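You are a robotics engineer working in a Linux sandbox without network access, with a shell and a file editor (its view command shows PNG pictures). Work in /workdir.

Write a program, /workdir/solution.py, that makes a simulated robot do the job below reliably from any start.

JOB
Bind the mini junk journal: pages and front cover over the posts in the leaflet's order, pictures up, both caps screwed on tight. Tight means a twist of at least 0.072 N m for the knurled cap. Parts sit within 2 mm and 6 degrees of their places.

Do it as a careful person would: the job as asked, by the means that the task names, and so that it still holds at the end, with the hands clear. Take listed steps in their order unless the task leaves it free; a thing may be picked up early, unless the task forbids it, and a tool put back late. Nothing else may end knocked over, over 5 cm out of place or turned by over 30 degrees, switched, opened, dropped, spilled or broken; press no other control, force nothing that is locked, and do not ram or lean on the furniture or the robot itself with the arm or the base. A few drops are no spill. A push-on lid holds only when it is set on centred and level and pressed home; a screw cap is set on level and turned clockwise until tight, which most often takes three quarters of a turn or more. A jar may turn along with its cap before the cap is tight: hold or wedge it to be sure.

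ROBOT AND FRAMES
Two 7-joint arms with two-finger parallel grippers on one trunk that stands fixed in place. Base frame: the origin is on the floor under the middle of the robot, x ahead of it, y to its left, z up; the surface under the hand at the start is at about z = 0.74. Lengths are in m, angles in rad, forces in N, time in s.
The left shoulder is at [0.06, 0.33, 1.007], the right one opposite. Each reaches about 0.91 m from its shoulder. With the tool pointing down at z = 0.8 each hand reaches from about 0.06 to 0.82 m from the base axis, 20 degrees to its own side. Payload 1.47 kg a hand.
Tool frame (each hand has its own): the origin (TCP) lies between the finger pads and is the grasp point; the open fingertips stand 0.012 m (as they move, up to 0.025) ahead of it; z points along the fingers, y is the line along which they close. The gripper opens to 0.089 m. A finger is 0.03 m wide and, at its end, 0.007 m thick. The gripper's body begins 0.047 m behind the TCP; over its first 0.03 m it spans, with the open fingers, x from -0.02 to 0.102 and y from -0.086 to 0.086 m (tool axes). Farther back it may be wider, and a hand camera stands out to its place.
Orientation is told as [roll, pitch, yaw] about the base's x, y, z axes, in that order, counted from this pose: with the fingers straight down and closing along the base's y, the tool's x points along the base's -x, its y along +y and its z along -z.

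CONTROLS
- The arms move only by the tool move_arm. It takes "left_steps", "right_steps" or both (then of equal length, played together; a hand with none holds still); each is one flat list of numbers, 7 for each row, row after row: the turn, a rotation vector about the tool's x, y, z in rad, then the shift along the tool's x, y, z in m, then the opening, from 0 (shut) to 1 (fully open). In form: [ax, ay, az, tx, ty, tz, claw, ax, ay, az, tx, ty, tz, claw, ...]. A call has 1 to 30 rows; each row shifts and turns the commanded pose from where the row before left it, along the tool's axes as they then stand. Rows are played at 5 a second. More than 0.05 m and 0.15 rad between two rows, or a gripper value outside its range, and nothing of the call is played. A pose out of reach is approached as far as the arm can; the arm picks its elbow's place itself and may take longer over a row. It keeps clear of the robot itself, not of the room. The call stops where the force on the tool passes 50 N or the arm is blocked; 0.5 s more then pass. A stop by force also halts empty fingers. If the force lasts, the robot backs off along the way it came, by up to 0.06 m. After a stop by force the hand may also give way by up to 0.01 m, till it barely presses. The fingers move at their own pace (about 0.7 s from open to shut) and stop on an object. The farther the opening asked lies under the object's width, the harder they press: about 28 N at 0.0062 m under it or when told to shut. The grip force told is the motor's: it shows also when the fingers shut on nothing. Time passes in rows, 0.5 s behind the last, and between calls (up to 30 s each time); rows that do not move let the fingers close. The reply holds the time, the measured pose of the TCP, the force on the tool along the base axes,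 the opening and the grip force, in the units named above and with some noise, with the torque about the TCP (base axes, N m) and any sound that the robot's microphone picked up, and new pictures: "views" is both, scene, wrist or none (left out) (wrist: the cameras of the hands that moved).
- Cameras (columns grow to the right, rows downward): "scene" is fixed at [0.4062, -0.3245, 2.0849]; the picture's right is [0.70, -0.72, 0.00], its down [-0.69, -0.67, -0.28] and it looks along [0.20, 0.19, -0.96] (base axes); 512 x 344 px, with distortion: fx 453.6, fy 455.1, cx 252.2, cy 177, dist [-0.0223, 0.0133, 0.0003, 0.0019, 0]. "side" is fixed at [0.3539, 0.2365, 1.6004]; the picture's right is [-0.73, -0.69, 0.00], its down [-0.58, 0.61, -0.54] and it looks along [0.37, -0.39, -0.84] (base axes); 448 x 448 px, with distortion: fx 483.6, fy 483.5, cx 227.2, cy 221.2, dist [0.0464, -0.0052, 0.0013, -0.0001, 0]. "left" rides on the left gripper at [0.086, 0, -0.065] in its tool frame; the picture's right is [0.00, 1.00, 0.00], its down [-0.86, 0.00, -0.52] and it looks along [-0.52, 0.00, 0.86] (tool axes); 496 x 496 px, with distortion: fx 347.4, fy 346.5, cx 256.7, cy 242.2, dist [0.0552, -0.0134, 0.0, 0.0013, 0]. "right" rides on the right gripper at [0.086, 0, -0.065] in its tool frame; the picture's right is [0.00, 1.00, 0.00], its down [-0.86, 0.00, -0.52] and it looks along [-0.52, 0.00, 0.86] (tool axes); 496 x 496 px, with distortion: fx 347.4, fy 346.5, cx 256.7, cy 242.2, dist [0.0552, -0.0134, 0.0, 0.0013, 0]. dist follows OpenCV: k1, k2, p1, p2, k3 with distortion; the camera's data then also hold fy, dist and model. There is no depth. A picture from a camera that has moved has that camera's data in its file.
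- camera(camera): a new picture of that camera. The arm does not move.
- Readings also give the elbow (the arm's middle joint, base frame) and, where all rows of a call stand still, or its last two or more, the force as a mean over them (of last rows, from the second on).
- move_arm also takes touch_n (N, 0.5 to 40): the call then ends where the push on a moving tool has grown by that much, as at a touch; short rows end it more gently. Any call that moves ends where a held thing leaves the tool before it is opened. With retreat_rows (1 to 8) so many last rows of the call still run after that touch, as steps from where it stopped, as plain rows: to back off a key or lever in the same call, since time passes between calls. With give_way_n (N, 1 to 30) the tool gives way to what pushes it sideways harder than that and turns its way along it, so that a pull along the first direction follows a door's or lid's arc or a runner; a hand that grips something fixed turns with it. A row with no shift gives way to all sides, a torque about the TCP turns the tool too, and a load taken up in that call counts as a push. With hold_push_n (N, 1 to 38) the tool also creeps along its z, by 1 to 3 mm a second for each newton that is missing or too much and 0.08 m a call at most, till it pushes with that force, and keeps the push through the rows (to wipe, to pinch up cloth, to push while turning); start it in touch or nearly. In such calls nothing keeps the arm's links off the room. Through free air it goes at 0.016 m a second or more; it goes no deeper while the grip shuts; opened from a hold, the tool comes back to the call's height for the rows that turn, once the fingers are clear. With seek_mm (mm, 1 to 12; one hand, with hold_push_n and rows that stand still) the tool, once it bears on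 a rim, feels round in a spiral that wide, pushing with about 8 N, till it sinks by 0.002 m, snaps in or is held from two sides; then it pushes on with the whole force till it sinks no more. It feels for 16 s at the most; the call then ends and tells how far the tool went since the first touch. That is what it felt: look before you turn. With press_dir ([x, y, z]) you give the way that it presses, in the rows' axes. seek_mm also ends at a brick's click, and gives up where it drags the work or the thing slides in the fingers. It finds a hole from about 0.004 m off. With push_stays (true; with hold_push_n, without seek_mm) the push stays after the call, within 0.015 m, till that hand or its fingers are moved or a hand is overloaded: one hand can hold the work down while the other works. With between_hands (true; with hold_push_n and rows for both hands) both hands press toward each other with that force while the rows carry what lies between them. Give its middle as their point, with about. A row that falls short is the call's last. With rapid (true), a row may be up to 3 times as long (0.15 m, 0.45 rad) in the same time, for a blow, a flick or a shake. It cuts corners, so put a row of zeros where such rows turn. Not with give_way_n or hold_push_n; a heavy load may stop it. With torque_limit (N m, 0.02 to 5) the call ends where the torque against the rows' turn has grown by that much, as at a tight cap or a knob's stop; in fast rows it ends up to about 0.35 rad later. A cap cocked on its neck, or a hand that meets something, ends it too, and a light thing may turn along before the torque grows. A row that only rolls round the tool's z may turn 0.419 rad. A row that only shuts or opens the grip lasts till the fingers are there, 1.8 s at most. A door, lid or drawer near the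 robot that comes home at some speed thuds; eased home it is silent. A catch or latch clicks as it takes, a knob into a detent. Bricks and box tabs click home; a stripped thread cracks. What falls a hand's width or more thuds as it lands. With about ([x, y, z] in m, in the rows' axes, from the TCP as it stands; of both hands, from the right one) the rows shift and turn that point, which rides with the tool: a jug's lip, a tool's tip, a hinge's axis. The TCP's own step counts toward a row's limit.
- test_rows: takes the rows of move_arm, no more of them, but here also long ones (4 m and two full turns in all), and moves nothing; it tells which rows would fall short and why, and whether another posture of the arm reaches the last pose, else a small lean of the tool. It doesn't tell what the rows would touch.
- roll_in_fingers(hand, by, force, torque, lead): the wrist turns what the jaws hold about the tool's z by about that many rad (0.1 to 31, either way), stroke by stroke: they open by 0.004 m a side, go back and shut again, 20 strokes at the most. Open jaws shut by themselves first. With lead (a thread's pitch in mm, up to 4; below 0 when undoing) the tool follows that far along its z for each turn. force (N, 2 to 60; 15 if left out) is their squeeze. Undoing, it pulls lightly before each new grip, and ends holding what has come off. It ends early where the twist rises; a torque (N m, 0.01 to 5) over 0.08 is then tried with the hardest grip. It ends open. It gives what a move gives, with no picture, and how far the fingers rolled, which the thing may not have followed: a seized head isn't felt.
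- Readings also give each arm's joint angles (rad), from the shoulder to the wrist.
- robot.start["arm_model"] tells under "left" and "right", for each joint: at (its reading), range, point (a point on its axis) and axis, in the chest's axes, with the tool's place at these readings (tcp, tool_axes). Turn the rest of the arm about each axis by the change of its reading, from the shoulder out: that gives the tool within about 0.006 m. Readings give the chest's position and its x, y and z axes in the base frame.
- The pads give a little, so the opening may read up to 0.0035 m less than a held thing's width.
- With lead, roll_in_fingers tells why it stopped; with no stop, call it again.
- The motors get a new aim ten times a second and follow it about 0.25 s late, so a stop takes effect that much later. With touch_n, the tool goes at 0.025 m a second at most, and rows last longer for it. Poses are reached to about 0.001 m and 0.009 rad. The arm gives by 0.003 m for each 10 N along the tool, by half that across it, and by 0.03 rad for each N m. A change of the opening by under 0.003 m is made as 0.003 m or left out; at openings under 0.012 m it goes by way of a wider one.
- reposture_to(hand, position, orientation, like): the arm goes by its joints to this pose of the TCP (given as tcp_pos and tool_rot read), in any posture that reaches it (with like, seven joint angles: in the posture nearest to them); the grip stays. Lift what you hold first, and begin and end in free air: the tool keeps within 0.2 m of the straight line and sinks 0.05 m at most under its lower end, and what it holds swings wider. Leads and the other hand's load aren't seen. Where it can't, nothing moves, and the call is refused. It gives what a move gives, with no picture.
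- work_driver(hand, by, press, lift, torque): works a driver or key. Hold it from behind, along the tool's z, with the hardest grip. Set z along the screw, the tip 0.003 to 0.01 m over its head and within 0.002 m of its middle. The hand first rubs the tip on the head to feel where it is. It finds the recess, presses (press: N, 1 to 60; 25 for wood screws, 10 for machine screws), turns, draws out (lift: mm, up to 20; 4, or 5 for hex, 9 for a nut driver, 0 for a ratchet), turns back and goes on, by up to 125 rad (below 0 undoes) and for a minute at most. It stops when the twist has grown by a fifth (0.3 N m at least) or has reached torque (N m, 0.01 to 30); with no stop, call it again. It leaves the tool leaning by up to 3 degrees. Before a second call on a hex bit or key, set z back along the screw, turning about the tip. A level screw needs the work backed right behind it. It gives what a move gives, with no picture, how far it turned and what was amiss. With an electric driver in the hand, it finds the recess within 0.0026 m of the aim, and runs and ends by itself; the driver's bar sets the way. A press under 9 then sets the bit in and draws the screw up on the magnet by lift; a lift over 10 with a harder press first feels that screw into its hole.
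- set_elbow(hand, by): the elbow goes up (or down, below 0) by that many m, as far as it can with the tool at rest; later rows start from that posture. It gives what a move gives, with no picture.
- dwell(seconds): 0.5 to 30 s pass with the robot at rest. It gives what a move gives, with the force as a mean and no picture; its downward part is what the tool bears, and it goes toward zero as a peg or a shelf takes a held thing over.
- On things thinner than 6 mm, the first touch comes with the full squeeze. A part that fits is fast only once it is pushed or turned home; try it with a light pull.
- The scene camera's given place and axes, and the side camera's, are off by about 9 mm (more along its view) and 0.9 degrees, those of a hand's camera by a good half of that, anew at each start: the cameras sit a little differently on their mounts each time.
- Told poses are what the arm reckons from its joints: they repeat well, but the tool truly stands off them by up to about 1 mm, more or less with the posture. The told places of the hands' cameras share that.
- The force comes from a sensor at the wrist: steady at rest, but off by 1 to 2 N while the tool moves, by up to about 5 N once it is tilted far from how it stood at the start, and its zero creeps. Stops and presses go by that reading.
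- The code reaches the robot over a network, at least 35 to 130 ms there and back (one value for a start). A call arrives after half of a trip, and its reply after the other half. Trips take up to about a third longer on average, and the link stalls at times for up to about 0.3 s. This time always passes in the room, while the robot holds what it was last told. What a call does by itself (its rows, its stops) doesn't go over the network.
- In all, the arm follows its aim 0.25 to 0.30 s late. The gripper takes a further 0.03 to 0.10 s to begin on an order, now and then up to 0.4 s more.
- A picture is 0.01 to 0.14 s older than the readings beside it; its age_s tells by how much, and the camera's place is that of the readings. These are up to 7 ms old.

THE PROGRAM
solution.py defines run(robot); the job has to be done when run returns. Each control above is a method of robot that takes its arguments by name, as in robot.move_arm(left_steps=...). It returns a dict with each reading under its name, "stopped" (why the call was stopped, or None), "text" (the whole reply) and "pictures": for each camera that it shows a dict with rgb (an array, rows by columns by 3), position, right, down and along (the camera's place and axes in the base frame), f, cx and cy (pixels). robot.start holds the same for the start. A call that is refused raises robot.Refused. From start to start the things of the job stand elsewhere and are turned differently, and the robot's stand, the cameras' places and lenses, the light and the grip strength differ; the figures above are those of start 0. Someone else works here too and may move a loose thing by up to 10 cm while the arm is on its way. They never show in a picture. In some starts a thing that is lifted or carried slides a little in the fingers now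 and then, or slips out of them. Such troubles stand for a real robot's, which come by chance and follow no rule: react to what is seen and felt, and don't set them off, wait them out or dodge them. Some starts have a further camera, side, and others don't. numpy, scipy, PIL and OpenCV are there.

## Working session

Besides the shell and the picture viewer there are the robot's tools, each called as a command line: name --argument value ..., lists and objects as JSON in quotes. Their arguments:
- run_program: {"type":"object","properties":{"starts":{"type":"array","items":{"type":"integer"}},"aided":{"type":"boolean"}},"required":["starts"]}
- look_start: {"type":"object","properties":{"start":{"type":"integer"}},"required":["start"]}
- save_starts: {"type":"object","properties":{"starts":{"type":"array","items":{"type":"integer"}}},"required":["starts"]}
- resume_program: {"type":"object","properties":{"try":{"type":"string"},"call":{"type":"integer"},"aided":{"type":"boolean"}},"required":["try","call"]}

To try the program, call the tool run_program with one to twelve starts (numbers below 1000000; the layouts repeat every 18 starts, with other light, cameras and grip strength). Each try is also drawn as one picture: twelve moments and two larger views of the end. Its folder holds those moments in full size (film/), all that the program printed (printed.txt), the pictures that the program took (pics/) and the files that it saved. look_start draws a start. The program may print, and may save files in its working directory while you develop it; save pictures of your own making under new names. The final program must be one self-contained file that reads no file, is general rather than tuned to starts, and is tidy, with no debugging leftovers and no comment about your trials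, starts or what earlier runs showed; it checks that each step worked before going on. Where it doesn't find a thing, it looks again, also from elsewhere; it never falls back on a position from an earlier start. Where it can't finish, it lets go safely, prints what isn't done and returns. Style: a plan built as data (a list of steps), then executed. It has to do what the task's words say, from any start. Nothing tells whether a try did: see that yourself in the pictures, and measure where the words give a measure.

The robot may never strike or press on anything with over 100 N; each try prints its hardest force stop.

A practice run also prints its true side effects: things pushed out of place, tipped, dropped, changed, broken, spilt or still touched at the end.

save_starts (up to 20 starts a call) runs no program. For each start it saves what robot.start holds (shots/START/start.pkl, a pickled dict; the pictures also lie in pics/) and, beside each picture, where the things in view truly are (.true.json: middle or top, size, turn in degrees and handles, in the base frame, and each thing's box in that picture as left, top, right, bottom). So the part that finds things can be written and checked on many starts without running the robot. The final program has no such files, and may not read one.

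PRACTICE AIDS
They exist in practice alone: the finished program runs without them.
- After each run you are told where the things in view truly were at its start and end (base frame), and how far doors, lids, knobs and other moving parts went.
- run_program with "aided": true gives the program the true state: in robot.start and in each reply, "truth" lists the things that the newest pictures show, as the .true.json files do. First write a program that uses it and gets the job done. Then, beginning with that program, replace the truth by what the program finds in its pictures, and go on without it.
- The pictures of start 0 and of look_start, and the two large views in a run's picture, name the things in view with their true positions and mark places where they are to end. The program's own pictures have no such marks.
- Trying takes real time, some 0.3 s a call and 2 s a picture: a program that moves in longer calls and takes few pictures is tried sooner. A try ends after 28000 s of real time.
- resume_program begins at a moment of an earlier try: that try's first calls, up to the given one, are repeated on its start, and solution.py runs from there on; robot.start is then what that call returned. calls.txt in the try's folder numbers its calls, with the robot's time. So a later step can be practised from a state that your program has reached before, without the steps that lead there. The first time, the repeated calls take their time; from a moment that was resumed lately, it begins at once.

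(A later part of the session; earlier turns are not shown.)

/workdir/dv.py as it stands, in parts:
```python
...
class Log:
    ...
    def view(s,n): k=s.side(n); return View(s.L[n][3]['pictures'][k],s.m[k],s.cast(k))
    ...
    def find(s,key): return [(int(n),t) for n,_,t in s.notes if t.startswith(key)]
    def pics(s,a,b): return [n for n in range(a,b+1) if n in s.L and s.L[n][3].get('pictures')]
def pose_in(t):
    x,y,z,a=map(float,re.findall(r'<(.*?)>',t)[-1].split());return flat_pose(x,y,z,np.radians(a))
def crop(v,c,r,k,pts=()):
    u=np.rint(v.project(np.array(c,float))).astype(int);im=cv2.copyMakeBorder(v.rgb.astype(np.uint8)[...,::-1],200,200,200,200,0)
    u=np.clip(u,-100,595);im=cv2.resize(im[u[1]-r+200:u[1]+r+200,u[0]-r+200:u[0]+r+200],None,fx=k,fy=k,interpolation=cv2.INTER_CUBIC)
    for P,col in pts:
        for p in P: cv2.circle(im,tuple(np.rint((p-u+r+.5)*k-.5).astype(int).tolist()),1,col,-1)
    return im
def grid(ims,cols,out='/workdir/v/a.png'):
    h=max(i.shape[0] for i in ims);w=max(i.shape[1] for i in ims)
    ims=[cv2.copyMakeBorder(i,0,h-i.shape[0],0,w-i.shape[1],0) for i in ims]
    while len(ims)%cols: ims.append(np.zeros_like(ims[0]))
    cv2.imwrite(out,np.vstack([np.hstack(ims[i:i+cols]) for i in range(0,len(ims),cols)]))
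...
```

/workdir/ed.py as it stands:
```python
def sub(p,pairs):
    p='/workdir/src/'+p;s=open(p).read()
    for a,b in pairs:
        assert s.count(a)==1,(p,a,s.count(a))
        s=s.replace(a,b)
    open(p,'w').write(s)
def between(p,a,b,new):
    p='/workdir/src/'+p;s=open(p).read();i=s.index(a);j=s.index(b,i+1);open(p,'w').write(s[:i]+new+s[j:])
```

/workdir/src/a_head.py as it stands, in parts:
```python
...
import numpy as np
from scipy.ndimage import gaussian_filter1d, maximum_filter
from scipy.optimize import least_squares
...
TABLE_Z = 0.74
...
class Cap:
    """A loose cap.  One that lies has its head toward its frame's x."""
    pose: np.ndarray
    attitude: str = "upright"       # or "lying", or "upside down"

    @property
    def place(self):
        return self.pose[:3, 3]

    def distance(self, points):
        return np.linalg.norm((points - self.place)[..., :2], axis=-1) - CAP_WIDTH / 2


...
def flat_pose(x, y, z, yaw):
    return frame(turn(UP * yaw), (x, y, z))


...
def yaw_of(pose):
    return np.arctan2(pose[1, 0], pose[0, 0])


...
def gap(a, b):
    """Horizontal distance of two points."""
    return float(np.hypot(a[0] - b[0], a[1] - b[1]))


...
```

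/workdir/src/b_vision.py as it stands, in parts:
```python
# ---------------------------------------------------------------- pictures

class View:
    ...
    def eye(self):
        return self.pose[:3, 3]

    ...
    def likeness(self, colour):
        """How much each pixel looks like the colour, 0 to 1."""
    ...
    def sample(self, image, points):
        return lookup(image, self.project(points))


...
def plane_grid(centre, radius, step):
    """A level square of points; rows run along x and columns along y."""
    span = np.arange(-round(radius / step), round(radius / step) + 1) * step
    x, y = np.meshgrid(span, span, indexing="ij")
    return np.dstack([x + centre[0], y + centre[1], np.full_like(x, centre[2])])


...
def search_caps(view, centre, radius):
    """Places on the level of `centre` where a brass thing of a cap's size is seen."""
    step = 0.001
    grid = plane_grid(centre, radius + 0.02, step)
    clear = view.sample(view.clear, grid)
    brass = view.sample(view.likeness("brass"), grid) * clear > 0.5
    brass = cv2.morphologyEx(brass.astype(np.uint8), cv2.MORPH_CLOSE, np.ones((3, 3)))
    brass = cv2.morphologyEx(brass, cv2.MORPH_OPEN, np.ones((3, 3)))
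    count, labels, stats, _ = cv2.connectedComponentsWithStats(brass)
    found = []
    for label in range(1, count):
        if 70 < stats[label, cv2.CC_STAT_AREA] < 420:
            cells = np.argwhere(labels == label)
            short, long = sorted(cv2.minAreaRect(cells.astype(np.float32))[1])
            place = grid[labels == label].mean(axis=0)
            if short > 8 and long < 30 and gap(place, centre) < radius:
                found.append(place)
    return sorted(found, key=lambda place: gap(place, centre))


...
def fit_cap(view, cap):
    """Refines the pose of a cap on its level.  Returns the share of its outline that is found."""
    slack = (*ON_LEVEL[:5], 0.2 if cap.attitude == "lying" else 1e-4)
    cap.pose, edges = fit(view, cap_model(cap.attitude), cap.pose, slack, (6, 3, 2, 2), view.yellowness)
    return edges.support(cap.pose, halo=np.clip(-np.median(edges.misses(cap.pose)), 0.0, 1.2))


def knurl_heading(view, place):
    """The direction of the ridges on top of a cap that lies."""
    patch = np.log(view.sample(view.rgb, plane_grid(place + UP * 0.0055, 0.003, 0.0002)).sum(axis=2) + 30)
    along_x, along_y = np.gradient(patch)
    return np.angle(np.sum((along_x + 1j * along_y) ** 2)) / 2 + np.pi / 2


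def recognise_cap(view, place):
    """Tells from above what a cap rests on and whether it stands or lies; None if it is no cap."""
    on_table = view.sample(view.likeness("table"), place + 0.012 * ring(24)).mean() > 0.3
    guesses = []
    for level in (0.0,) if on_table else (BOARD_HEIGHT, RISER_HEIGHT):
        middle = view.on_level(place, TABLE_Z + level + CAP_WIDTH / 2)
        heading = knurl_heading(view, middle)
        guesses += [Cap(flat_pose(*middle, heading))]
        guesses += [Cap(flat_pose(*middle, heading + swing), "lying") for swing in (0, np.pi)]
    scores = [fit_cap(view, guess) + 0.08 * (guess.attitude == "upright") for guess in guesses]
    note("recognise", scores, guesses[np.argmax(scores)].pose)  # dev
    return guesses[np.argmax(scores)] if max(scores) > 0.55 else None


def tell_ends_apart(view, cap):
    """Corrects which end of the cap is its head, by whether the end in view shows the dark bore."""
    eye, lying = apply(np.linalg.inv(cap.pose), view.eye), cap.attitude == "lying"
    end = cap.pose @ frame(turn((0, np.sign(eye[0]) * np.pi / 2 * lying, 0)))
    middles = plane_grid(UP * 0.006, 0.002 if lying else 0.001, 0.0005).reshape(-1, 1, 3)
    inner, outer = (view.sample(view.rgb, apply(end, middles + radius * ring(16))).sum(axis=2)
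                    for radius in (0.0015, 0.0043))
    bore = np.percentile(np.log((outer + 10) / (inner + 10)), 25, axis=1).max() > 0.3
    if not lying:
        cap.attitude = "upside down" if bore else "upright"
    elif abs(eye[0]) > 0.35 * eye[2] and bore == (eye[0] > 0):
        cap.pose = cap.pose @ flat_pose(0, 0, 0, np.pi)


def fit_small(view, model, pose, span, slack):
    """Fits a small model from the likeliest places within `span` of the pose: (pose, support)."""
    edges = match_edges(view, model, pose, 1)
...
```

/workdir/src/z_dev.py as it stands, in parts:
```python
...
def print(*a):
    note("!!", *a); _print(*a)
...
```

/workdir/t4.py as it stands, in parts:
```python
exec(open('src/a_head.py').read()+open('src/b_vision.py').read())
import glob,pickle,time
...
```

```bash
cd /workdir; for s in 103 8; do echo "=== $s"; awk '/set the first cap/{p=1} p' runs/033_start$s/notes.txt | grep -v "stroke\|survey \|locate \|hold \|held cap\|==" | cut -c1-140 | head -75; done
```

```text
=== 103
204 358s caps [0.730 -0.393 0.746] [0.659 -0.183 0.746]
207 366s recognise [1.1 0.395 0.360] <0.6587 -0.1851 0.7464 112.3>
207 366s inspect upright <0.6587 -0.1851 0.7464 112.3>
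212 374s cap grip right 0.127 (0.0, 0.0)
216 379s cap 0.958 <0.6582 -0.1829 0.7464 112.3>
219 385s take cap 0.0128 15.2 [-0.0354 -0.356 -0.413] [0.700 0.0000 0.300]
222 388s !! set the first cap on its post: TEST drop 0.00
229 401s caps [0.730 -0.392 0.746] [0.658 -0.183 0.746]
232 409s recognise [1.1 0.453 0.407] <0.6586 -0.1847 0.7464 112.1>
232 409s inspect upright <0.6586 -0.1847 0.7464 112.1>
237 417s cap grip right 0.124 (0.0, 0.0)
241 423s cap 0.931 <0.6581 -0.1823 0.7464 112.1>
244 428s take cap 0.0128 15.8 [0.158 0.535 -0.213] [1.1 0.100 0.500]
247 432s !! set the first cap on its post: TEST drop 1.00
254 445s caps [0.730 -0.392 0.746] [0.612 -0.152 0.762]
257 452s recognise [0.372 0.349 0.430] <0.6112 -0.1523 0.7464 -95.7>
262 460s recognise [1.1 0.523 0.398] <0.7303 -0.3919 0.7464 142.8>
262 460s inspect upright <0.7303 -0.3919 0.7464 142.8>
266 465s cap grip right -0.126 (0.0, 0.0)
270 471s cap 0.944 <0.7296 -0.3920 0.7464 142.8>
273 476s take cap 0.0128 15.6 [-0.162 0.196 -0.313] [1.1 0.300 0.400]
276 482s !! set the first cap on its post: TEST drop 0.85
283 493s caps [0.641 -0.189 0.746] [0.613 -0.152 0.762]
286 500s recognise [0.351 0.360 0.384] <0.6108 -0.1524 0.7464 -98.8>
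290 505s recognise [1.1 0.465 0.384] <0.6414 -0.1923 0.7464 110.4>
290 505s inspect upright <0.6414 -0.1923 0.7464 110.4>
295 513s cap grip right -0.168 (0.0, 0.009)
299 518s cap 1.0 <0.6413 -0.1898 0.7464 110.4>
302 524s take cap 0.0128 16.9 [0.267 0.519 0.187] [1.1 0.100 0.500]
305 529s posts 0.763 [0.834 0.164 0.0001 0.834 0.164 0.0001] <0.5856 -0.1699 0.7430 -99.3>
307 531s cap down True [0.130 -0.162 3.6] [1.4 -0.100 0.500]
310 535s posts 0.868 [-0.334 -0.252 0.0001 -0.334 -0.252 0.0001] <0.5852 -0.1702 0.7430 -99.3>
312 537s cap down True [-0.601 -0.109 3.5] [1.4 -0.200 0.600]
315 541s posts 0.816 [0.248 0.262 0.0000 0.248 0.262 0.0000] <0.5855 -0.1699 0.7430 -99.3>
317 543s cap down True [0.0921 0.147 3.3] [1.5 -0.200 0.900]
320 547s posts 0.816 [-0.408 -0.112 0.0001 -0.408 -0.112 0.0001] <0.5851 -0.1700 0.7430 -99.3>
322 549s cap down True [-0.147 0.0355 3.2] [1.4 -0.500 1.0]
325 553s posts 0.684 [0.195 0.0962 0.0001 0.195 0.0962 0.0001] <0.5853 -0.1699 0.7430 -99.3>
327 555s cap down True [-0.327 -0.0326 3.2] [1.5 -0.500 1.2]
330 559s posts 0.974 [-0.208 -0.0742 0.0001 -0.208 -0.0742 0.0001] <0.5850 -0.1700 0.7430 -99.3>
332 562s cap down True [0.287 0.426 3.5] [1.3 -0.300 0.500]
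333 563s !! set the first cap on its post: the cap does not go over the post
343 580s caps [0.640 -0.189 0.746] [0.612 -0.156 0.762]
346 589s recognise [0.372 0.395 0.419] <0.6090 -0.1513 0.7464 -89.8>
350 593s recognise [1.1 0.453 0.384] <0.6417 -0.1915 0.7464 111.2>
350 593s inspect upright <0.6417 -0.1915 0.7464 111.2>
355 602s cap grip right -0.153 (0.0, 0.009)
359 608s cap 1.0 <0.6412 -0.1888 0.7464 111.2>
362 613s take cap 0.0128 16.7 [-0.158 0.0085 0.187] [1.5 -0.600 0.300]
365 618s posts 0.842 [0.385 0.169 0.0002 0.385 0.169 0.0002] <0.5852 -0.1700 0.7430 -99.2>
367 620s cap down True [-0.0705 -0.489 3.3] [1.4 -0.600 0.700]
370 624s posts 0.895 [0.131 0.164 0.0002 0.131 0.164 0.0002] <0.5853 -0.1698 0.7430 -99.2>
372 627s cap down True [0.235 0.257 3.2] [1.6 -0.300 1.1]
375 631s posts 0.868 [0.269 -0.117 0.0001 0.269 -0.117 0.0001] <0.5856 -0.1699 0.7430 -99.2>
377 634s cap down True [0.804 0.635 3.2] [1.4 -0.300 1.0]
380 638s posts 0.895 [0.0260 -0.150 0.0001 0.0260 -0.150 0.0001] <0.5856 -0.1701 0.7430 -99.2>
382 641s cap down True [-0.848 -0.989 3.3] [1.3 -0.500 0.900]
385 645s posts 0.846 [-0.107 0.0552 0.0001 -0.107 0.0552 0.0001] <0.5855 -0.1700 0.7430 -99.2>
387 648s cap down True [-0.264 0.786 3.4] [0.800 -0.300 0.900]
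390 651s posts 0.923 [0.117 0.282 0.0001 0.117 0.282 0.0001] <0.5856 -0.1697 0.7430 -99.2>
392 654s cap down True [0.0705 0.248 3.5] [1.2 -0.300 1.0]
393 655s !! set the first cap on its post: the cap does not go over the post
403 674s caps [0.640 -0.189 0.746] [0.611 -0.152 0.762]
406 683s recognise [0.372 0.442 0.442] <0.6093 -0.1503 0.7464 93.9>
410 689s recognise [1.1 0.465 0.360] <0.6418 -0.1915 0.7464 108.7>
410 689s inspect upright <0.6418 -0.1915 0.7464 108.7>
415 697s cap grip right -0.196 (0.0, 0.009)
419 703s cap 1.0 <0.6413 -0.1890 0.7464 108.7>
422 708s take cap 0.0128 15.8 [0.0908 0.445 -0.513] [1.6 -0.300 0.500]
425 712s posts 0.842 [0.315 0.0596 0.0002 0.315 0.0596 0.0002] <0.5853 -0.1699 0.7430 -99.2>
427 715s cap down True [0.0699 0.685 4.1] [1.6 -0.400 0.700]
430 718s posts 0.658 [0.223 0.155 0.0002 0.223 0.155 0.0002] <0.5855 -0.1697 0.7430 -99.2>
432 721s cap down True [0.276 0.130 3.9] [1.6 -0.400 0.800]
435 724s posts 0.868 [-0.0072 0.111 0.0002 -0.0072 0.111 0.0001] <0.5855 -0.1696 0.7430 -99.2>
437 727s cap down True [-0.341 -0.237 4.1] [1.6 -0.500 0.400]
=== 8
201 341s caps [0.779 -0.384 0.746] [0.760 -0.115 0.746]
204 350s recognise [1.1 0.535 0.477] <0.7597 -0.1145 0.7464 97.3>
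204 350s inspect upright <0.7597 -0.1145 0.7464 97.3>
209 359s cap grip right 0.258 (0.3, 0.0)
213 365s cap 0.944 <0.7595 -0.1152 0.7464 97.3>
216 370s take cap 0.0128 16.6 [-0.0065 -0.120 0.0584] [-0.700 -0.200 0.600]
219 375s !! set the first cap on its post: TEST drop 1.00
226 386s caps [0.779 -0.384 0.746] [0.629 -0.186 0.762]
229 394s recognise [0.649 0.341 0.341 0.983 0.432 0.364] <0.6291 -0.1893 0.7644 92.8>
229 394s inspect upright <0.6291 -0.1893 0.7644 92.8>
229 394s cap grip right 0.965 (0.0, -0.012)
233 403s cap 0.639 <0.6295 -0.1890 0.7644 92.8>
236 408s take cap 0.0128 14.7 [0.203 0.250 0.388] [-0.300 -0.400 0.800]
239 415s righted 0.0000 [0.646 -0.271 0.746] [-0.741 -0.216 1.5]
245 422s recognise [1.1 0.466 0.500] <0.6473 -0.2722 0.7464 71.6>
245 422s inspect upright <0.6473 -0.2722 0.7464 71.6>
249 427s cap grip right 0.0715 (0.0, 0.0)
253 432s cap 1.0 <0.6468 -0.2721 0.7464 71.6>
256 438s take cap 0.0128 15.0 [-0.220 -0.157 -0.212] [0.300 -0.300 0.900]
259 442s !! set the first cap on its post: TEST drop 0.30
266 455s caps [0.779 -0.384 0.746] [0.626 -0.231 0.746]
269 464s recognise [0.649 0.818 0.875] <0.6254 -0.2314 0.7464 -123.0>
269 464s inspect lying <0.6254 -0.2314 0.7464 -123.0>
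269 464s cap grip right 1.3 (0.0, -0.012)
274 474s cap 0.769 <0.6257 -0.2319 0.7464 -121.3>
274 474s cap grip right 1.2 (0.0, -0.012)
278 478s cap 0.808 <0.6260 -0.2310 0.7464 58.8>
281 483s take cap 0.0088 0.0000 [0.169 0.0173 0.0873] [0.0000 -0.700 0.600]
281 483s !! set the first cap on its post: the cap is not between the fingers
288 495s caps [0.779 -0.384 0.746] [0.539 -0.245 0.746]
291 502s recognise [0.663 0.807 0.784] <0.5392 -0.2450 0.7464 51.9>
291 502s inspect lying <0.5392 -0.2450 0.7464 51.9>
291 502s cap grip right 0.906 (0.0, 0.009)
296 511s cap 0.962 <0.5391 -0.2454 0.7464 54.3>
299 516s take cap 0.0128 15.7 [0.202 -0.174 -0.0124] [-0.200 -0.400 0.400]
302 524s righted 1.0 [0.585 -0.264 0.746] [-0.353 0.0392 0.532]
308 533s recognise [1.1 0.512 0.500] <0.5788 -0.2658 0.7464 73.0>
308 533s inspect upright <0.5788 -0.2658 0.7464 73.0>
312 538s cap grip right 0.0957 (0.0, 0.0)
316 543s cap 1.0 <0.5784 -0.2658 0.7464 73.0>
319 548s take cap 0.0128 16.1 [-0.626 -0.0944 -0.413] [0.200 -0.400 0.400]
322 553s !! set the first cap on its post: TEST drop 0.30
329 567s caps [0.779 -0.384 0.746] [0.569 -0.221 0.746]
332 575s recognise [1.1 0.477 0.453] <0.5694 -0.2229 0.7464 108.5>
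332 575s inspect upside down <0.5694 -0.2229 0.7464 108.5>
332 575s cap grip right -0.201 (0.0, 0.009)
337 584s !! set the first cap on its post: the cap is not where it should be
344 596s caps [0.779 -0.384 0.746] [0.570 -0.222 0.746]
347 606s recognise [1.1 0.477 0.442] <0.5696 -0.2230 0.7464 92.2>
347 606s inspect upside down <0.5696 -0.2230 0.7464 92.2>
347 606s cap grip right -1.7 (0.0, 0.009)
352 615s cap 1.0 <0.5692 -0.2224 0.7464 92.2>
355 621s take cap 0.0132 15.7 [0.0334 0.0250 -0.213] [-0.200 -0.100 0.800]
358 630s righted 1.0 [0.586 -0.264 0.746] [0.589 0.0192 0.352]
364 640s recognise [0.580 0.909 0.909] <0.5799 -0.2653 0.7464 4.8>
364 640s inspect lying <0.5799 -0.2653 0.7464 4.8>
364 640s cap grip right 0.0838 (0.0, 0.009)
368 645s cap 0.962 <0.5792 -0.2653 0.7464 3.7>
371 650s take cap 0.0128 15.0 [-0.0835 0.237 -0.512] [-0.100 -0.300 0.500]
374 657s righted 1.0 [0.586 -0.264 0.746] [-0.0779 -0.0142 0.621]
380 666s recognise [1.1 0.523 0.512] <0.5783 -0.2666 0.7464 68.8>
380 666s inspect upright <0.5783 -0.2666 0.7464 68.8>
384 671s cap grip right 0.153 (0.0, 0.0)
388 676s cap 1.0 <0.5779 -0.2668 0.7464 68.8>
391 681s take cap 0.0128 16.1 [0.0252 -0.359 -0.313] [-0.700 -0.300 0.100]
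394 686s posts 0.842 [0.630 -0.663 0.0002 0.630 -0.663 0.0002] <0.5969 -0.1848 0.7430 -99.9>
396 689s cap down True [0.180 0.573 -3.0] [-0.600 -0.100 0.300]
399 693s cap 0.708 <0.6297 -0.1712 0.7651 -99.9>
410 712s cap 0.667 <0.6306 -0.1716 0.7651 -100.0>
462 848s STOP stopped in row 3 (right hand): the torque grew by the amount asked; the commanded pose is now the measured one
466 862s STOP stopped in row 24 (right hand): the torque grew by the amount asked; the commanded pose is now the measured one
470 868s STOP stopped in row 5 (right hand): the torque grew by the amount asked; the commanded pose is now the measured one
474 873s STOP stopped in row 2 (right hand): the torque grew by the amount asked; the commanded pose is now the measured one
476 876s tight after 25.0
484 887s spot 0.621 <0.6080 -0.1840 0.7430 90.0> inf
```

```bash
cd /workdir; cat > t16.py <<'E'
from dv import *
ims=[]
for s in (201,103,8):
    L=Log(f'033_start{s}')
    seen=[]
    for n,t in L.find('recognise'):
        p=pose_in(t)[:3,3]
        if any(gap(p,q)<0.003 for q in seen): continue
        seen.append(p)
        v=L.view(n)
        im=crop(v,p,90,1.3); cv2.putText(im,f'{s} {n} z{p[2]:.3f}',(2,14),0,0.5,(0,0,255),1); ims.append(im)
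grid(ims,6)
E
python3 t16.py
```

```text
(no output)
```

View /workdir/v/a.png

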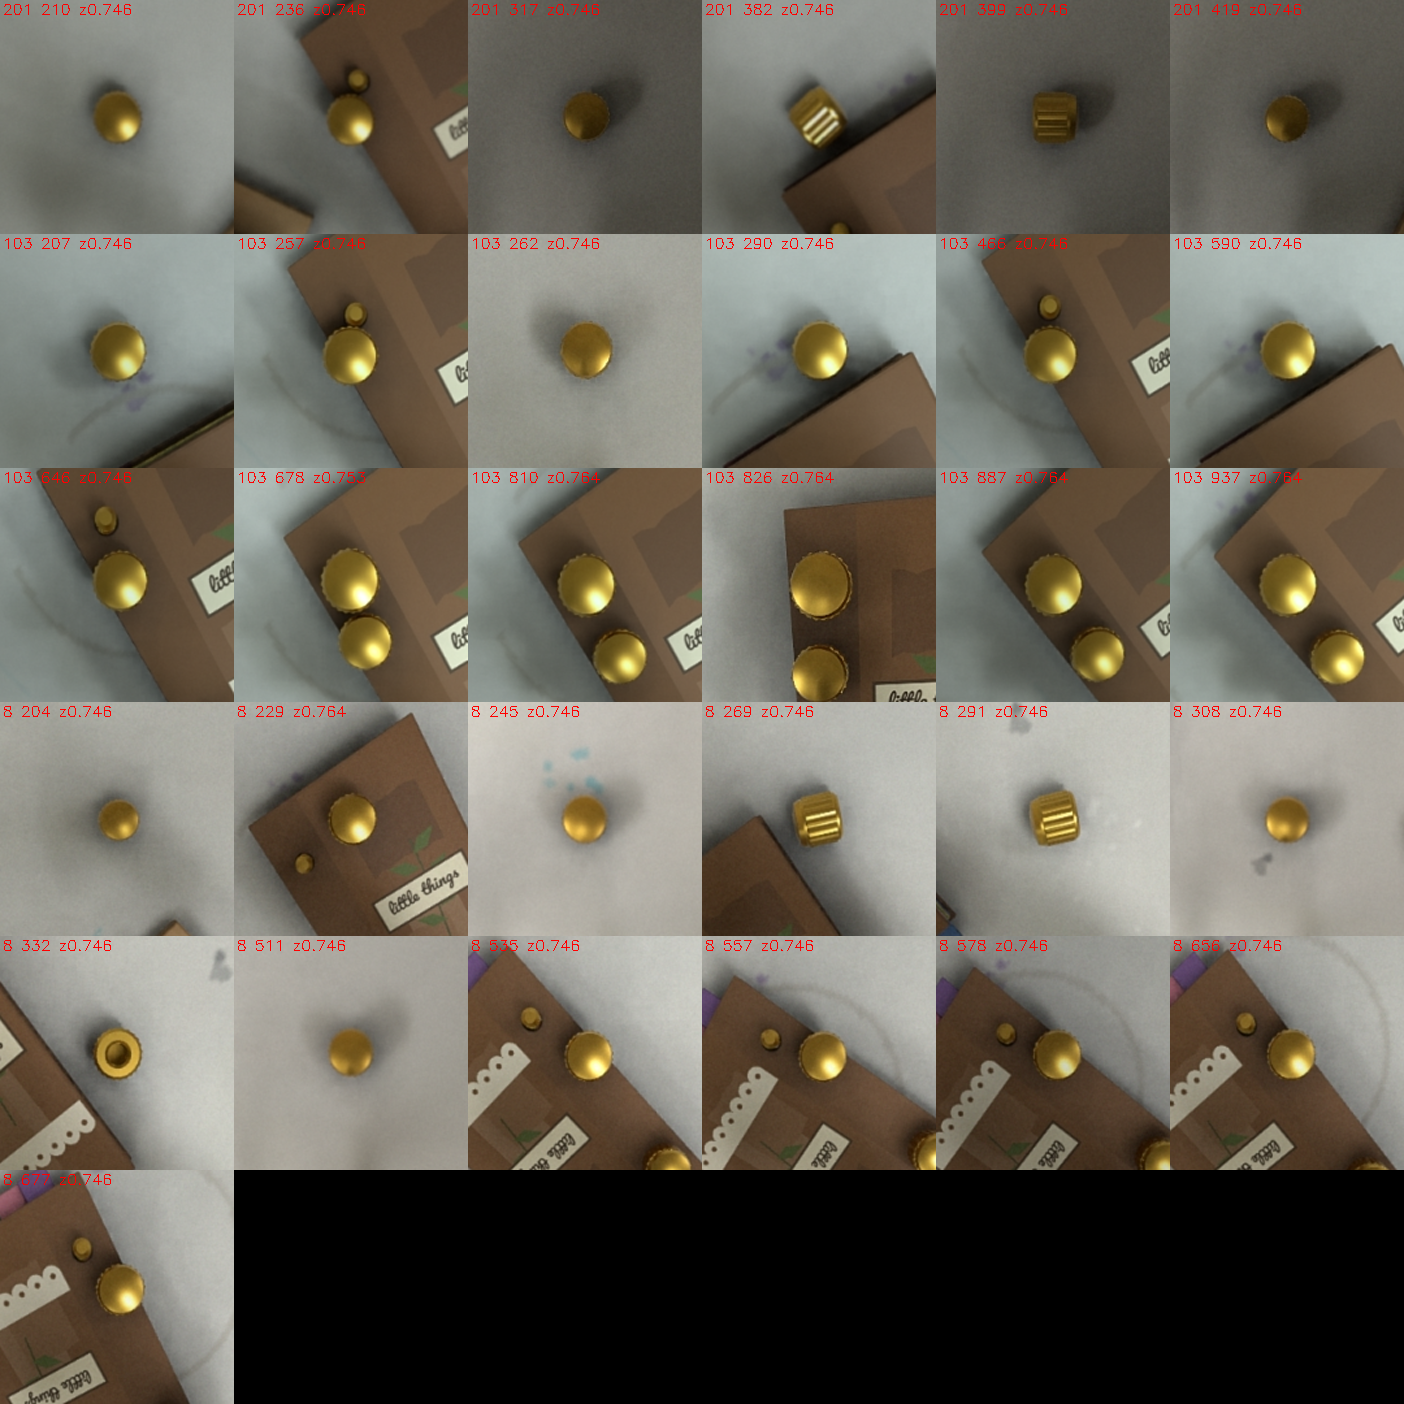

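```bash
cd /workdir; for s in 257 111 234 255 106; do echo "=== $s"; grep -B5 "!! " runs/033_start$s/notes.txt | grep -v "stroke\|survey \|locate \|hold \|held cap\|==\|^--" | grep -B4 "!! " | awk '/TEST/{buf="";next} {buf=buf "\n" $0} /!! /{print buf; buf=""}' | cut -c1-150; done
```

```text
=== 257

--
317 548s cap grip left 0.139 (0.0, 0.012)
321 554s cap 0.692 <0.7027 0.0799 0.7534 143.7>
321 554s cap grip left -1.8 (0.3, 0.0)
325 560s cap 0.852 <0.7106 0.0824 0.7534 -42.6>
327 564s !! set the first cap on its post: the fingers met something on their way to the cap

--
338 588s recognise [0.747 0.807 0.761 0.601 0.795 0.705] <0.7092 0.0795 0.7534 142.4>
338 588s inspect lying <0.7092 0.0795 0.7534 142.4>
338 588s cap grip right 0.130 (1.0, 0.0)
343 598s cap 0.628 <0.7141 0.0817 0.7534 138.2>
345 602s !! set the first cap on its post: the fingers met something on their way to the cap

--
355 626s recognise [0.684 0.716 0.795 0.580 0.682 0.716] <0.7186 0.0791 0.7534 -39.1>
355 626s inspect lying <0.7186 0.0791 0.7534 -39.1>
355 626s cap grip left 0.103 (0.0, 0.012)
359 631s cap 0.769 <0.7123 0.0792 0.7534 -37.6>
361 635s !! set the first cap on its post: the fingers met something on their way to the cap

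--
372 655s recognise [0.622 0.795 0.784 0.559 0.693 0.659] <0.7178 0.0798 0.7534 141.5>
372 655s inspect lying <0.7178 0.0798 0.7534 141.5>
372 655s cap grip right 0.375 (0.6, 0.0)
377 664s cap 0.942 <0.7181 0.0814 0.7534 142.8>
379 668s !! set the first cap on its post: the fingers met something on their way to the cap

725 1375s cap 0.667 <0.6253 0.0623 0.7624 89.0>
725 1375s cap 0.972 <0.6856 0.0612 0.7624 89.0>
727 1378s !! The journal is bound.
=== 111

--
328 583s recognise [0.434 0.511 0.705 0.580 0.693 0.636] <0.6183 -0.2052 0.7534 -136.9>
328 583s inspect lying <0.6183 -0.2052 0.7534 -136.9>
328 583s cap grip right -1.7 (0.3, 0.0)
333 594s cap 0.659 <0.6191 -0.2022 0.7534 -144.1>
335 598s !! set the first cap on its post: the fingers met something on their way to the cap

342 614s caps [0.807 -0.273 0.746] [0.621 -0.204 0.762]
345 622s recognise [0.434 0.591 0.511 0.538 0.659 0.602] <0.6187 -0.2047 0.7644 43.5>
345 622s inspect lying <0.6187 -0.2047 0.7644 43.5>
345 622s cap grip right 0.760 (0.0, 0.009)
349 630s !! set the first cap on its post: the cap is not where it should be

--
357 652s cap grip right 0.764 (0.0, 0.009)
361 661s cap 0.513 <0.6202 -0.2027 0.7644 44.2>
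361 661s cap grip right -2.4 (0.0, 0.009)
363 667s cap 0.436 <0.6169 -0.2058 0.7644 -137.4>
363 667s !! set the first cap on its post: the cap is not where it should be

368 679s caps [0.808 -0.273 0.746] [0.620 -0.203 0.762]
371 687s recognise [0.413 0.523 0.489 0.580 0.636 0.636] <0.6187 -0.2046 0.7644 42.8>
371 687s inspect lying <0.6187 -0.2046 0.7644 42.8>
371 687s cap grip right 0.746 (0.0, 0.009)
375 695s !! set the first cap on its post: the cap is not where it should be

736 1448s cap 0.583 <0.5891 -0.2263 0.7624 89.9>
736 1448s cap 0.819 <0.6496 -0.2264 0.7624 89.9>
738 1451s !! The journal is bound.
=== 234

714 1305s cap 0.667 <0.6386 -0.1446 0.7624 89.9>
714 1305s cap 0.750 <0.6991 -0.1454 0.7624 89.9>
716 1308s !! The journal is bound.
=== 255

645 1202s cap 0.694 <0.5642 -0.2230 0.7624 82.0>
645 1202s cap 0.889 <0.6238 -0.2319 0.7624 82.0>
647 1205s !! The journal is bound.
=== 106

738 1359s cap 0.694 <0.6461 -0.1022 0.7624 79.4>
738 1359s cap 0.764 <0.7055 -0.1134 0.7624 79.4>
740 1363s !! The journal is bound.
```

```bash
cd /workdir; cat > t16.py <<'E'
from dv import *
ims=[]
for s,ns in ((257,None),(111,None)):
    L=Log(f'033_start{s}')
    for n,t in L.find('recognise')+L.find('cap 0'):
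        if not (310<n<400): continue
        p=pose_in(t)[:3,3]
        v=L.view(n)
        im=crop(v,p,90,1.3); cv2.putText(im,f'{s} {n} z{p[2]:.3f}',(2,14),0,0.5,(0,0,255),1); ims.append((s,n,im))
grid([i[2] for i in sorted(ims,key=lambda i:i[:2])],6)
E
python3 t16.py
```

```text
(no output)
```

View /workdir/v/a.png

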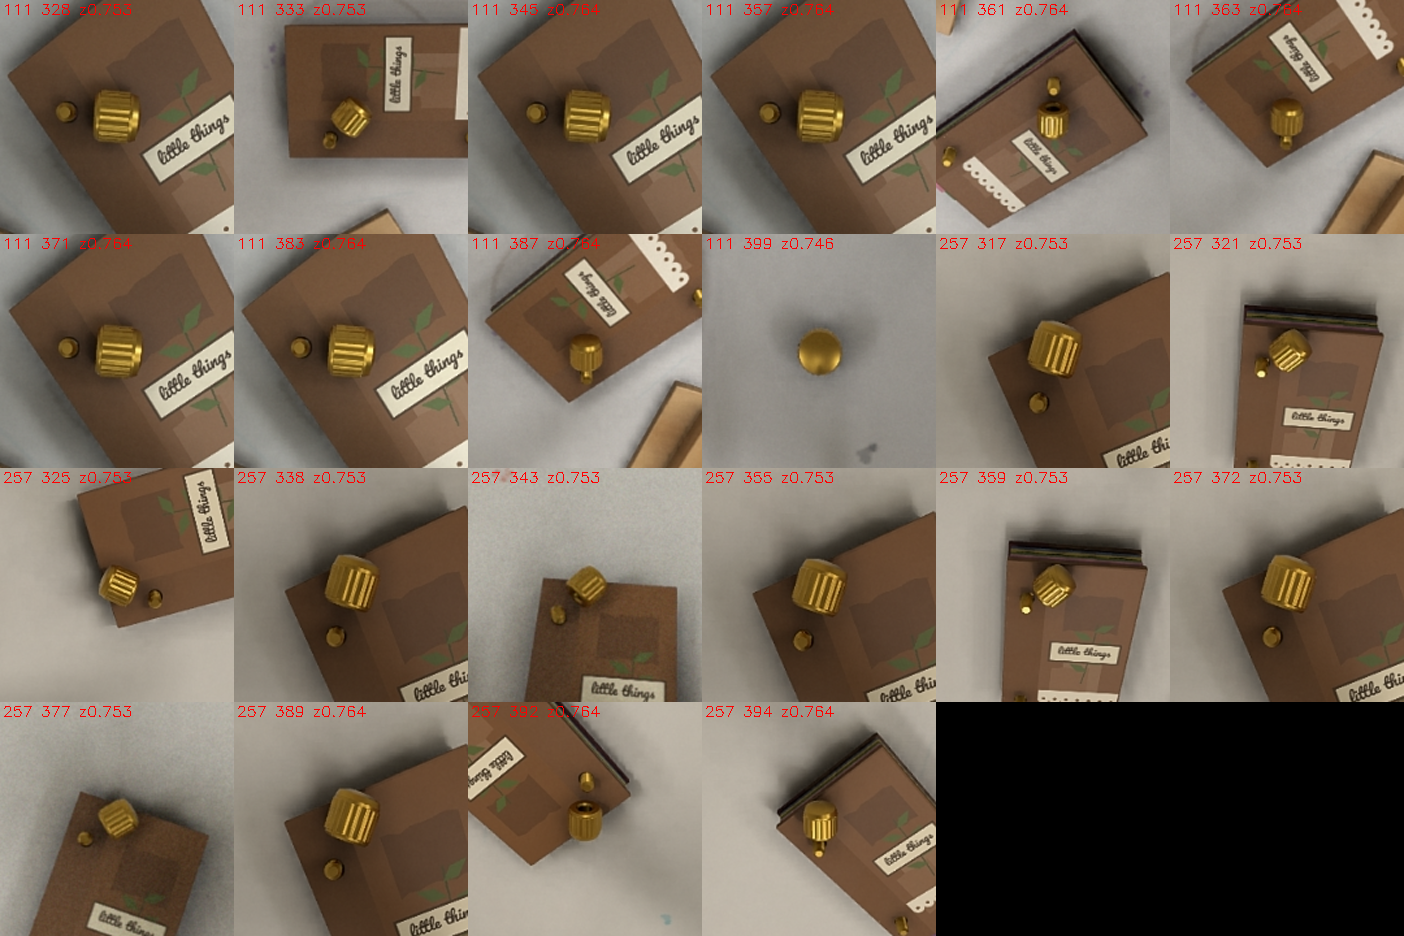

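```bash
cd /workdir; for d in runs/02[0-9]_start* runs/019_start* runs/033_start*; do grep -h " caps " $d/notes.txt 2>/dev/null | awk -v d=$d '{n=gsub(/\[/,"["); if(n>2) print d,$0}' | head -2; done; ls runs | wc -l; du -sh runs; df -h . | tail -1
```

```text
67
4.2G	runs
/dev/vda        252G  6.1G   76G   8% /
```

```bash
cd /workdir; cat ed.py; python3 - <<'E'
from ed import *
sub('src/a_head.py',[('''    attitude: str = "upright"       # or "lying", or "upside down"''','''    attitude: str = "upright"       # or "lying", "upside down", "askew"''')])
sub('src/b_vision.py',[('''    brass = cv2.morphologyEx(brass.astype(np.uint8), cv2.MORPH_CLOSE, np.ones((3, 3)))
    brass = cv2.morphologyEx(brass, cv2.MORPH_OPEN, np.ones((3, 3)))
''','''    brass = binary_fill_holes(cv2.morphologyEx(brass.astype(np.uint8), cv2.MORPH_CLOSE, np.ones((3, 3))))
    wider_than_post = cv2.getStructuringElement(cv2.MORPH_ELLIPSE, (7, 7))
    brass = cv2.morphologyEx(brass.astype(np.uint8), cv2.MORPH_OPEN, wider_than_post)
''')])
sub('src/a_head.py',[('from scipy.ndimage import gaussian_filter1d','from scipy.ndimage import binary_fill_holes, gaussian_filter1d')])
E
cat > t17.py <<'E'
from dv import *
import os
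def old_search(view, centre, radius):
    step = 0.001
    grid = plane_grid(centre, radius + 0.02, step)
    clear = view.sample(view.clear, grid)
    brass = view.sample(view.likeness("brass"), grid) * clear > 0.5
    brass = cv2.morphologyEx(brass.astype(np.uint8), cv2.MORPH_CLOSE, np.ones((3, 3)))
    brass = cv2.morphologyEx(brass, cv2.MORPH_OPEN, np.ones((3, 3)))
    count, labels, stats, _ = cv2.connectedComponentsWithStats(brass)
    found = []
    for label in range(1, count):
        if 70 < stats[label, cv2.CC_STAT_AREA] < 420:
            cells = np.argwhere(labels == label)
            short, long = sorted(cv2.minAreaRect(cells.astype(np.float32))[1])
            place = grid[labels == label].mean(axis=0)
            if short > 8 and long < 30 and gap(place, centre) < radius:
                found.append(place)
    return sorted(found, key=lambda place: gap(place, centre))
tot=0;E=[]
for d in sorted(glob.glob('runs/026_*')+glob.glob('runs/033_*')):
    L=Log(os.path.basename(d))
    for n,t in L.find('cap 0')+L.find('cap 1')+L.find('recognise'):
        p=pose_in(t)[:3,3];v=L.view(n)
        a,b=old_search(v,p,0.012),search_caps(v,p,0.012)
        ea=gap(a[0],p)*1e3 if a else 99; eb=gap(b[0],p)*1e3 if b else 99
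        E.append((ea,eb))
        if eb>2 or ea>2: print(d[5:],n,t[:40],'%.1f %.1f'%(ea,eb))
    for n,t in L.find('caps'):
        for m in L.pics(n-6,n):
            v=L.view(m)
            if v.eye[2]<1.1: continue
            c=np.array([0.7,v.eye[1],TABLE_Z+0.0064]);a,b=old_search(v,c,0.35),search_caps(v,c,0.35)
            if len(a)!=len(b): print('   survey',d[5:],m,np.round([x[:2] for x in a if all(gap(x,y)>0.005 for y in b)],3).tolist(),'|',np.round([x[:2] for x in b if all(gap(x,y)>0.005 for y in a)],3).tolist(),t[:70])
print(np.median(E,axis=0),len(E))
E
time python3 t17.py 2>&1 | tail -70
```

```text
def sub(p,pairs):
    p='/workdir/src/'+p;s=open(p).read()
    for a,b in pairs:
        assert s.count(a)==1,(p,a,s.count(a))
        s=s.replace(a,b)
    open(p,'w').write(s)
def between(p,a,b,new):
    p='/workdir/src/'+p;s=open(p).read();i=s.index(a);j=s.index(b,i+1);open(p,'w').write(s[:i]+new+s[j:])
033_start103 670 cap 0.361 <0.6109 -0.1486 0.7651 -99.5> 3.9 3.9
033_start103 702 cap 0.292 <0.6111 -0.1497 0.7651 -99.4> 4.0 4.0
033_start103 299 cap 1.0 <0.6413 -0.1898 0.7464 110.4> 2.2 2.2
033_start103 359 cap 1.0 <0.6412 -0.1888 0.7464 111.2> 2.7 2.7
033_start103 419 cap 1.0 <0.6413 -0.1890 0.7464 108.7> 2.2 2.2
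033_start103 479 cap 1.0 <0.6409 -0.1883 0.7464 111.2> 2.5 2.5
033_start103 539 cap 1.0 <0.6410 -0.1877 0.7464 108.8> 2.2 2.2
033_start103 599 cap 1.0 <0.6412 -0.1867 0.7464 106.9> 2.2 2.2
033_start103 659 cap 1.0 <0.6404 -0.1861 0.7464 110.9> 2.3 2.3
033_start103 406 recognise [0.372 0.442 0.442] <0.6093 -0 3.0 3.0
033_start103 586 recognise [0.393 0.395 0.407] <0.6067 -0 2.1 2.1
033_start103 678 recognise [0.330 0.209 0.209 0.101 0.140 99.0 99.0
033_start103 689 recognise [0.636 0.209 0.186 0.122 0.116 99.0 99.0
033_start103 714 recognise [0.143 0.182 0.128 0.184 0.102 6.5 6.5
033_start103 725 recognise [0.163 0.0814 0.163 0.163 0.14 6.6 6.6
033_start103 736 recognise [0.663 0.198 0.174 0.163 0.116 99.0 99.0
033_start106 295 cap 0.944 <0.6237 -0.1385 0.7464 92.4> 2.2 2.2
033_start111 333 cap 0.659 <0.6191 -0.2022 0.7534 -144.1> 2.7 2.7
033_start111 363 cap 0.436 <0.6169 -0.2058 0.7644 -137.4> 2.3 2.3
033_start111 387 cap 0.564 <0.6168 -0.2059 0.7644 -137.6> 3.0 3.0
033_start201 387 cap 0.849 <0.6572 -0.2101 0.7464 -92.5> 2.3 2.3
033_start201 312 recognise [0.434 0.398 0.455] <0.6264 -0 2.0 2.0
033_start234 581 cap 0.852 <0.7277 -0.1652 0.7464 102.7> 3.2 3.2
033_start257 359 cap 0.769 <0.7123 0.0792 0.7534 -37.6> 3.5 3.5
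033_start257 394 cap 0.833 <0.7231 0.0801 0.7644 -39.7> 3.2 3.2
[0.42 0.42] 423Traceback (most recent call last):
  File "<stdin>", line 2, in <module>
  File "/workdir/ed.py", line 2, in sub
    p='/workdir/src/'+p;s=open(p).read()
                          ~~~~^^^
FileNotFoundError: [Errno 2] No such file or directory: '/workdir/src/src/a_head.py'

real	1m4.871s
user	1m3.901s
sys	0m4.420s
```

```bash
cd /workdir; python3 - <<'E'
from ed import *
sub('a_head.py',[('''    attitude: str = "upright"       # or "lying", or "upside down"''','''    attitude: str = "upright"       # or "lying", "upside down", "askew"''')])
sub('b_vision.py',[('''    brass = cv2.morphologyEx(brass.astype(np.uint8), cv2.MORPH_CLOSE, np.ones((3, 3)))
    brass = cv2.morphologyEx(brass, cv2.MORPH_OPEN, np.ones((3, 3)))
''','''    brass = binary_fill_holes(cv2.morphologyEx(brass.astype(np.uint8), cv2.MORPH_CLOSE, np.ones((3, 3))))
    wider_than_post = cv2.getStructuringElement(cv2.MORPH_ELLIPSE, (7, 7))
    brass = cv2.morphologyEx(brass.astype(np.uint8), cv2.MORPH_OPEN, wider_than_post)
''')])
sub('a_head.py',[('from scipy.ndimage import gaussian_filter1d','from scipy.ndimage import binary_fill_holes, gaussian_filter1d')])
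E
time python3 t17.py 2>&1 | tail -70
```

```text
   survey 026_start102 339 [] | [[0.948, -0.059]] caps [0.758 -0.231 0.746]
   survey 026_start103 49 [] | [[0.638, -0.065], [0.617, -0.062]] caps [0.730 -0.393 0.746] [0.658 -0.183 0.746]
   survey 026_start104 363 [] | [[0.933, -0.019]] caps [0.765 -0.254 0.746]
   survey 026_start105 202 [] | [[0.945, -0.365]] caps [0.816 -0.247 0.746] [0.785 -0.0190 0.746]
   survey 026_start107 205 [[0.991, -0.133]] | [] caps [0.827 -0.391 0.746] [0.859 -0.0725 0.746]
033_start103 670 cap 0.361 <0.6109 -0.1486 0.7651 -99.5> 3.9 3.8
033_start103 702 cap 0.292 <0.6111 -0.1497 0.7651 -99.4> 4.0 4.1
033_start103 299 cap 1.0 <0.6413 -0.1898 0.7464 110.4> 2.2 1.9
033_start103 359 cap 1.0 <0.6412 -0.1888 0.7464 111.2> 2.7 2.5
033_start103 419 cap 1.0 <0.6413 -0.1890 0.7464 108.7> 2.2 2.0
033_start103 479 cap 1.0 <0.6409 -0.1883 0.7464 111.2> 2.5 2.1
033_start103 539 cap 1.0 <0.6410 -0.1877 0.7464 108.8> 2.2 2.0
033_start103 599 cap 1.0 <0.6412 -0.1867 0.7464 106.9> 2.2 2.0
033_start103 659 cap 1.0 <0.6404 -0.1861 0.7464 110.9> 2.3 2.1
033_start103 406 recognise [0.372 0.442 0.442] <0.6093 -0 3.0 2.9
033_start103 586 recognise [0.393 0.395 0.407] <0.6067 -0 2.1 1.1
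033_start103 678 recognise [0.330 0.209 0.209 0.101 0.140 99.0 99.0
033_start103 689 recognise [0.636 0.209 0.186 0.122 0.116 99.0 99.0
033_start103 714 recognise [0.143 0.182 0.128 0.184 0.102 6.5 6.4
033_start103 725 recognise [0.163 0.0814 0.163 0.163 0.14 6.6 6.5
033_start103 736 recognise [0.663 0.198 0.174 0.163 0.116 99.0 99.0
   survey 033_start103 49 [] | [[0.638, -0.066]] caps [0.730 -0.392 0.746] [0.658 -0.183 0.746]
   survey 033_start103 460 [[0.64, -0.188]] | [] caps [0.640 -0.188 0.746] [0.611 -0.152 0.762]
   survey 033_start103 708 [] | [[0.959, -0.394]] caps [0.613 -0.153 0.762]
   survey 033_start103 719 [] | [[0.939, -0.466]] caps [0.614 -0.156 0.762]
   survey 033_start103 722 [] | [[0.612, -0.164]] caps [0.614 -0.156 0.762]
   survey 033_start103 755 [] | [[0.611, -0.15]] caps
033_start106 295 cap 0.944 <0.6237 -0.1385 0.7464 92.4> 2.2 2.2
033_start111 333 cap 0.659 <0.6191 -0.2022 0.7534 -144.1> 2.7 0.6
033_start111 363 cap 0.436 <0.6169 -0.2058 0.7644 -137.4> 2.3 2.1
033_start111 387 cap 0.564 <0.6168 -0.2059 0.7644 -137.6> 3.0 2.4
   survey 033_start111 225 [] | [[0.934, -0.386]] caps [0.807 -0.273 0.746] [0.674 -0.146 0.746]
   survey 033_start111 365 [] | [[0.926, -0.41]] caps [0.808 -0.273 0.746] [0.620 -0.203 0.762]
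033_start201 387 cap 0.849 <0.6572 -0.2101 0.7464 -92.5> 2.3 2.1
033_start201 312 recognise [0.434 0.398 0.455] <0.6264 -0 2.0 0.5
033_start234 581 cap 0.852 <0.7277 -0.1652 0.7464 102.7> 3.2 3.5
   survey 033_start234 210 [] | [[0.754, -0.212]] caps [0.860 0.0049 0.746]
   survey 033_start234 351 [] | [[0.754, -0.213]] caps [0.652 -0.0788 0.746]
   survey 033_start255 513 [] | [[0.956, -0.447]] caps [0.745 -0.234 0.746]
033_start257 359 cap 0.769 <0.7123 0.0792 0.7534 -37.6> 3.5 2.1
033_start257 394 cap 0.833 <0.7231 0.0801 0.7644 -39.7> 3.2 1.9
033_start8 368 cap 0.962 <0.5792 -0.2653 0.7464 3.7> 2.0 3.6
[0.42 0.41] 423
real	1m7.951s
user	1m7.696s
sys	0m3.987s
```

```bash
cd /workdir; python3 - <<'E'
from ed import *
sub('b_vision.py',[('''    brass = binary_fill_holes(cv2.morphologyEx(brass.astype(np.uint8), cv2.MORPH_CLOSE, np.ones((3, 3))))
    wider_than_post = cv2.getStructuringElement(cv2.MORPH_ELLIPSE, (7, 7))
    brass = cv2.morphologyEx(brass.astype(np.uint8), cv2.MORPH_OPEN, wider_than_post)
''','''    brass = cv2.morphologyEx(brass.astype(np.uint8), cv2.MORPH_CLOSE, np.ones((3, 3)))
    brass = cv2.morphologyEx(brass, cv2.MORPH_OPEN, np.ones((3, 3)))
''')])
sub('a_head.py',[('from scipy.ndimage import binary_fill_holes, gaussian_filter1d','from scipy.ndimage import gaussian_filter1d')])
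between('b_vision.py','def recognise_cap','def tell_ends_apart','''def recognise_cap(view, middle):
    """Tells from above whether the cap stands or lies."""
    heading = knurl_heading(view, middle)
    guesses = [Cap(flat_pose(*middle, heading))]
    guesses += [Cap(flat_pose(*middle, heading + swing), "lying") for swing in (0, np.pi)]
    scores = [fit_cap(view, guess) + 0.08 * (guess.attitude == "upright") for guess in guesses]
    note("recognise", scores, guesses[np.argmax(scores)].pose)  # dev
    if max(scores) < 0.5:
        return Cap(flat_pose(*middle, heading), "askew")
    return tell_ends_apart(view, guesses[np.argmax(scores)])


''')
sub('b_vision.py',[('''        cap.pose = cap.pose @ flat_pose(0, 0, 0, np.pi)


def fit_small''','''        cap.pose = cap.pose @ flat_pose(0, 0, 0, np.pi)
    return cap


def fit_small''')])
E
cat > t18.py <<'E'
from dv import *
import os
ims=[]
for s,ns in ((201,(236,255,312,378,245,264,283)),(103,(257,286,346,406,646)),(8,(229,233,535,557,578,656,677)),(111,(328,345,357,333,349,361,363,375,387)),(257,(317,338,355,372,321,325,343,359,377,392,394))):
    L=Log(f'033_start{s}')
    for n in ns:
        if n not in L.L or not L.L[n][3].get('pictures'): print('no',s,n); continue
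        v=L.view(n)
        c=[t for m,t in L.find('caps') if m<n][-1]
        P=[np.array(list(map(float,x.split()))) for x in re.findall(r'\[(.*?)\]',c)]
        p=[p for p in P if p[2]>0.755]
        if not p: print('none',s,n,c); continue
        pl=search_caps(v,p[0],0.025)
        if not pl: print('noblob',s,n); continue
        sc=[]
        note=lambda *a: sc.append(a)
        import dv; dv.note=note
        cap=recognise_cap(v,pl[0])
        print(s,n,np.round(sc[0][1],2),cap.attitude,np.round(cap.place*1e3,1),round(np.degrees(yaw_of(cap.pose))))
E
python3 t18.py
```

```text
201 236 [1.02 0.4  0.32] upright [ 626.1 -184.8  762. ] 67
201 255 [1.04 0.48 0.34] upright [ 626.2 -184.8  762. ] 72
201 312 [0.98 0.44 0.33] upright [ 626.  -184.7  762. ] 63
201 378 [1.04 0.44 0.49] upright [ 626.2 -184.9  762. ] 75
201 245 [0.45 0.38 0.32] askew [ 626.2 -186.4  762. ] 47
201 264 [0.54 0.37 0.36] upright [ 625.1 -184.9  762. ] 47
201 283 [0.49 0.38 0.32] askew [ 626.  -186.3  762. ] 53
103 257 [1.04 0.43 0.43] upright [ 611.2 -151.   762. ] 96
103 286 [1.02 0.48 0.42] upright [ 611. -151.  762.] 95
103 346 [1.08 0.41 0.47] upright [ 609.8 -150.8  762. ] 95
103 406 [1.08 0.47 0.43] upright [ 609.7 -151.3  762. ] 87
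103 646 [1.02 0.47 0.41] upright [ 605. -152.  762.] 101
8 229 [0.98 0.4  0.35] upright [ 629.  -189.3  762. ] 91
8 233 [0.75 0.44 0.4 ] upright [ 628.8 -189.9  762. ] 123
8 535 [1.04 0.49 0.43] upright [ 619.6 -209.4  762. ] 97
8 557 [1.05 0.47 0.42] upright [ 620.5 -184.2  762. ] 104
8 578 [1.07 0.45 0.41] upright [ 618.9 -180.7  762. ] 101
8 656 [1.07 0.49 0.44] upright [ 613.1 -171.1  762. ] 95
8 677 [1.04 0.45 0.43] upright [ 615.4 -161.4  762. ] 104
111 328 [0.5  0.66 0.67] lying [ 618.7 -205.2  762. ] -138
111 345 [0.48 0.61 0.65] lying [ 618.1 -205.1  762. ] -138
111 357 [0.43 0.61 0.58] lying [ 618.3 -204.9  762. ] 43
111 333 [0.59 0.46 0.64] lying [ 618.8 -204.1  762. ] -143
noblob 111 349
noblob 111 361
111 363 [0.77 0.59 0.59] upright [ 618.6 -204.3  762. ] 44
noblob 111 375
111 387 [0.72 0.59 0.58] upright [ 619.1 -203.9  762. ] 42
257 317 [0.58 0.87 0.8 ] lying [709.6  80.4 762. ] 142
257 338 [0.64 0.9  0.81] lying [709.5  79.7 762. ] 142
257 355 [0.54 0.86 0.75] lying [717.9  79.8 762. ] 142
257 372 [0.58 0.81 0.72] lying [718.1  79.9 762. ] 142
257 321 [0.54 0.73 0.71] lying [708.5  80.7 762. ] -42
257 325 [0.73 0.86 0.83] lying [709.   80.7 762. ] 140
257 343 [0.5  0.55 0.58] lying [710.1  80.5 762. ] -37
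257 359 [0.53 0.79 0.81] lying [718.1  79.8 762. ] -40
257 377 [0.77 0.92 0.86] lying [717.8  81.  762. ] 142
257 392 [0.84 0.59 0.71] upright [721.8  81.3 762. ] 140
257 394 [0.94 0.91 0.91] upright [721.1  81.8 762. ] 139
```

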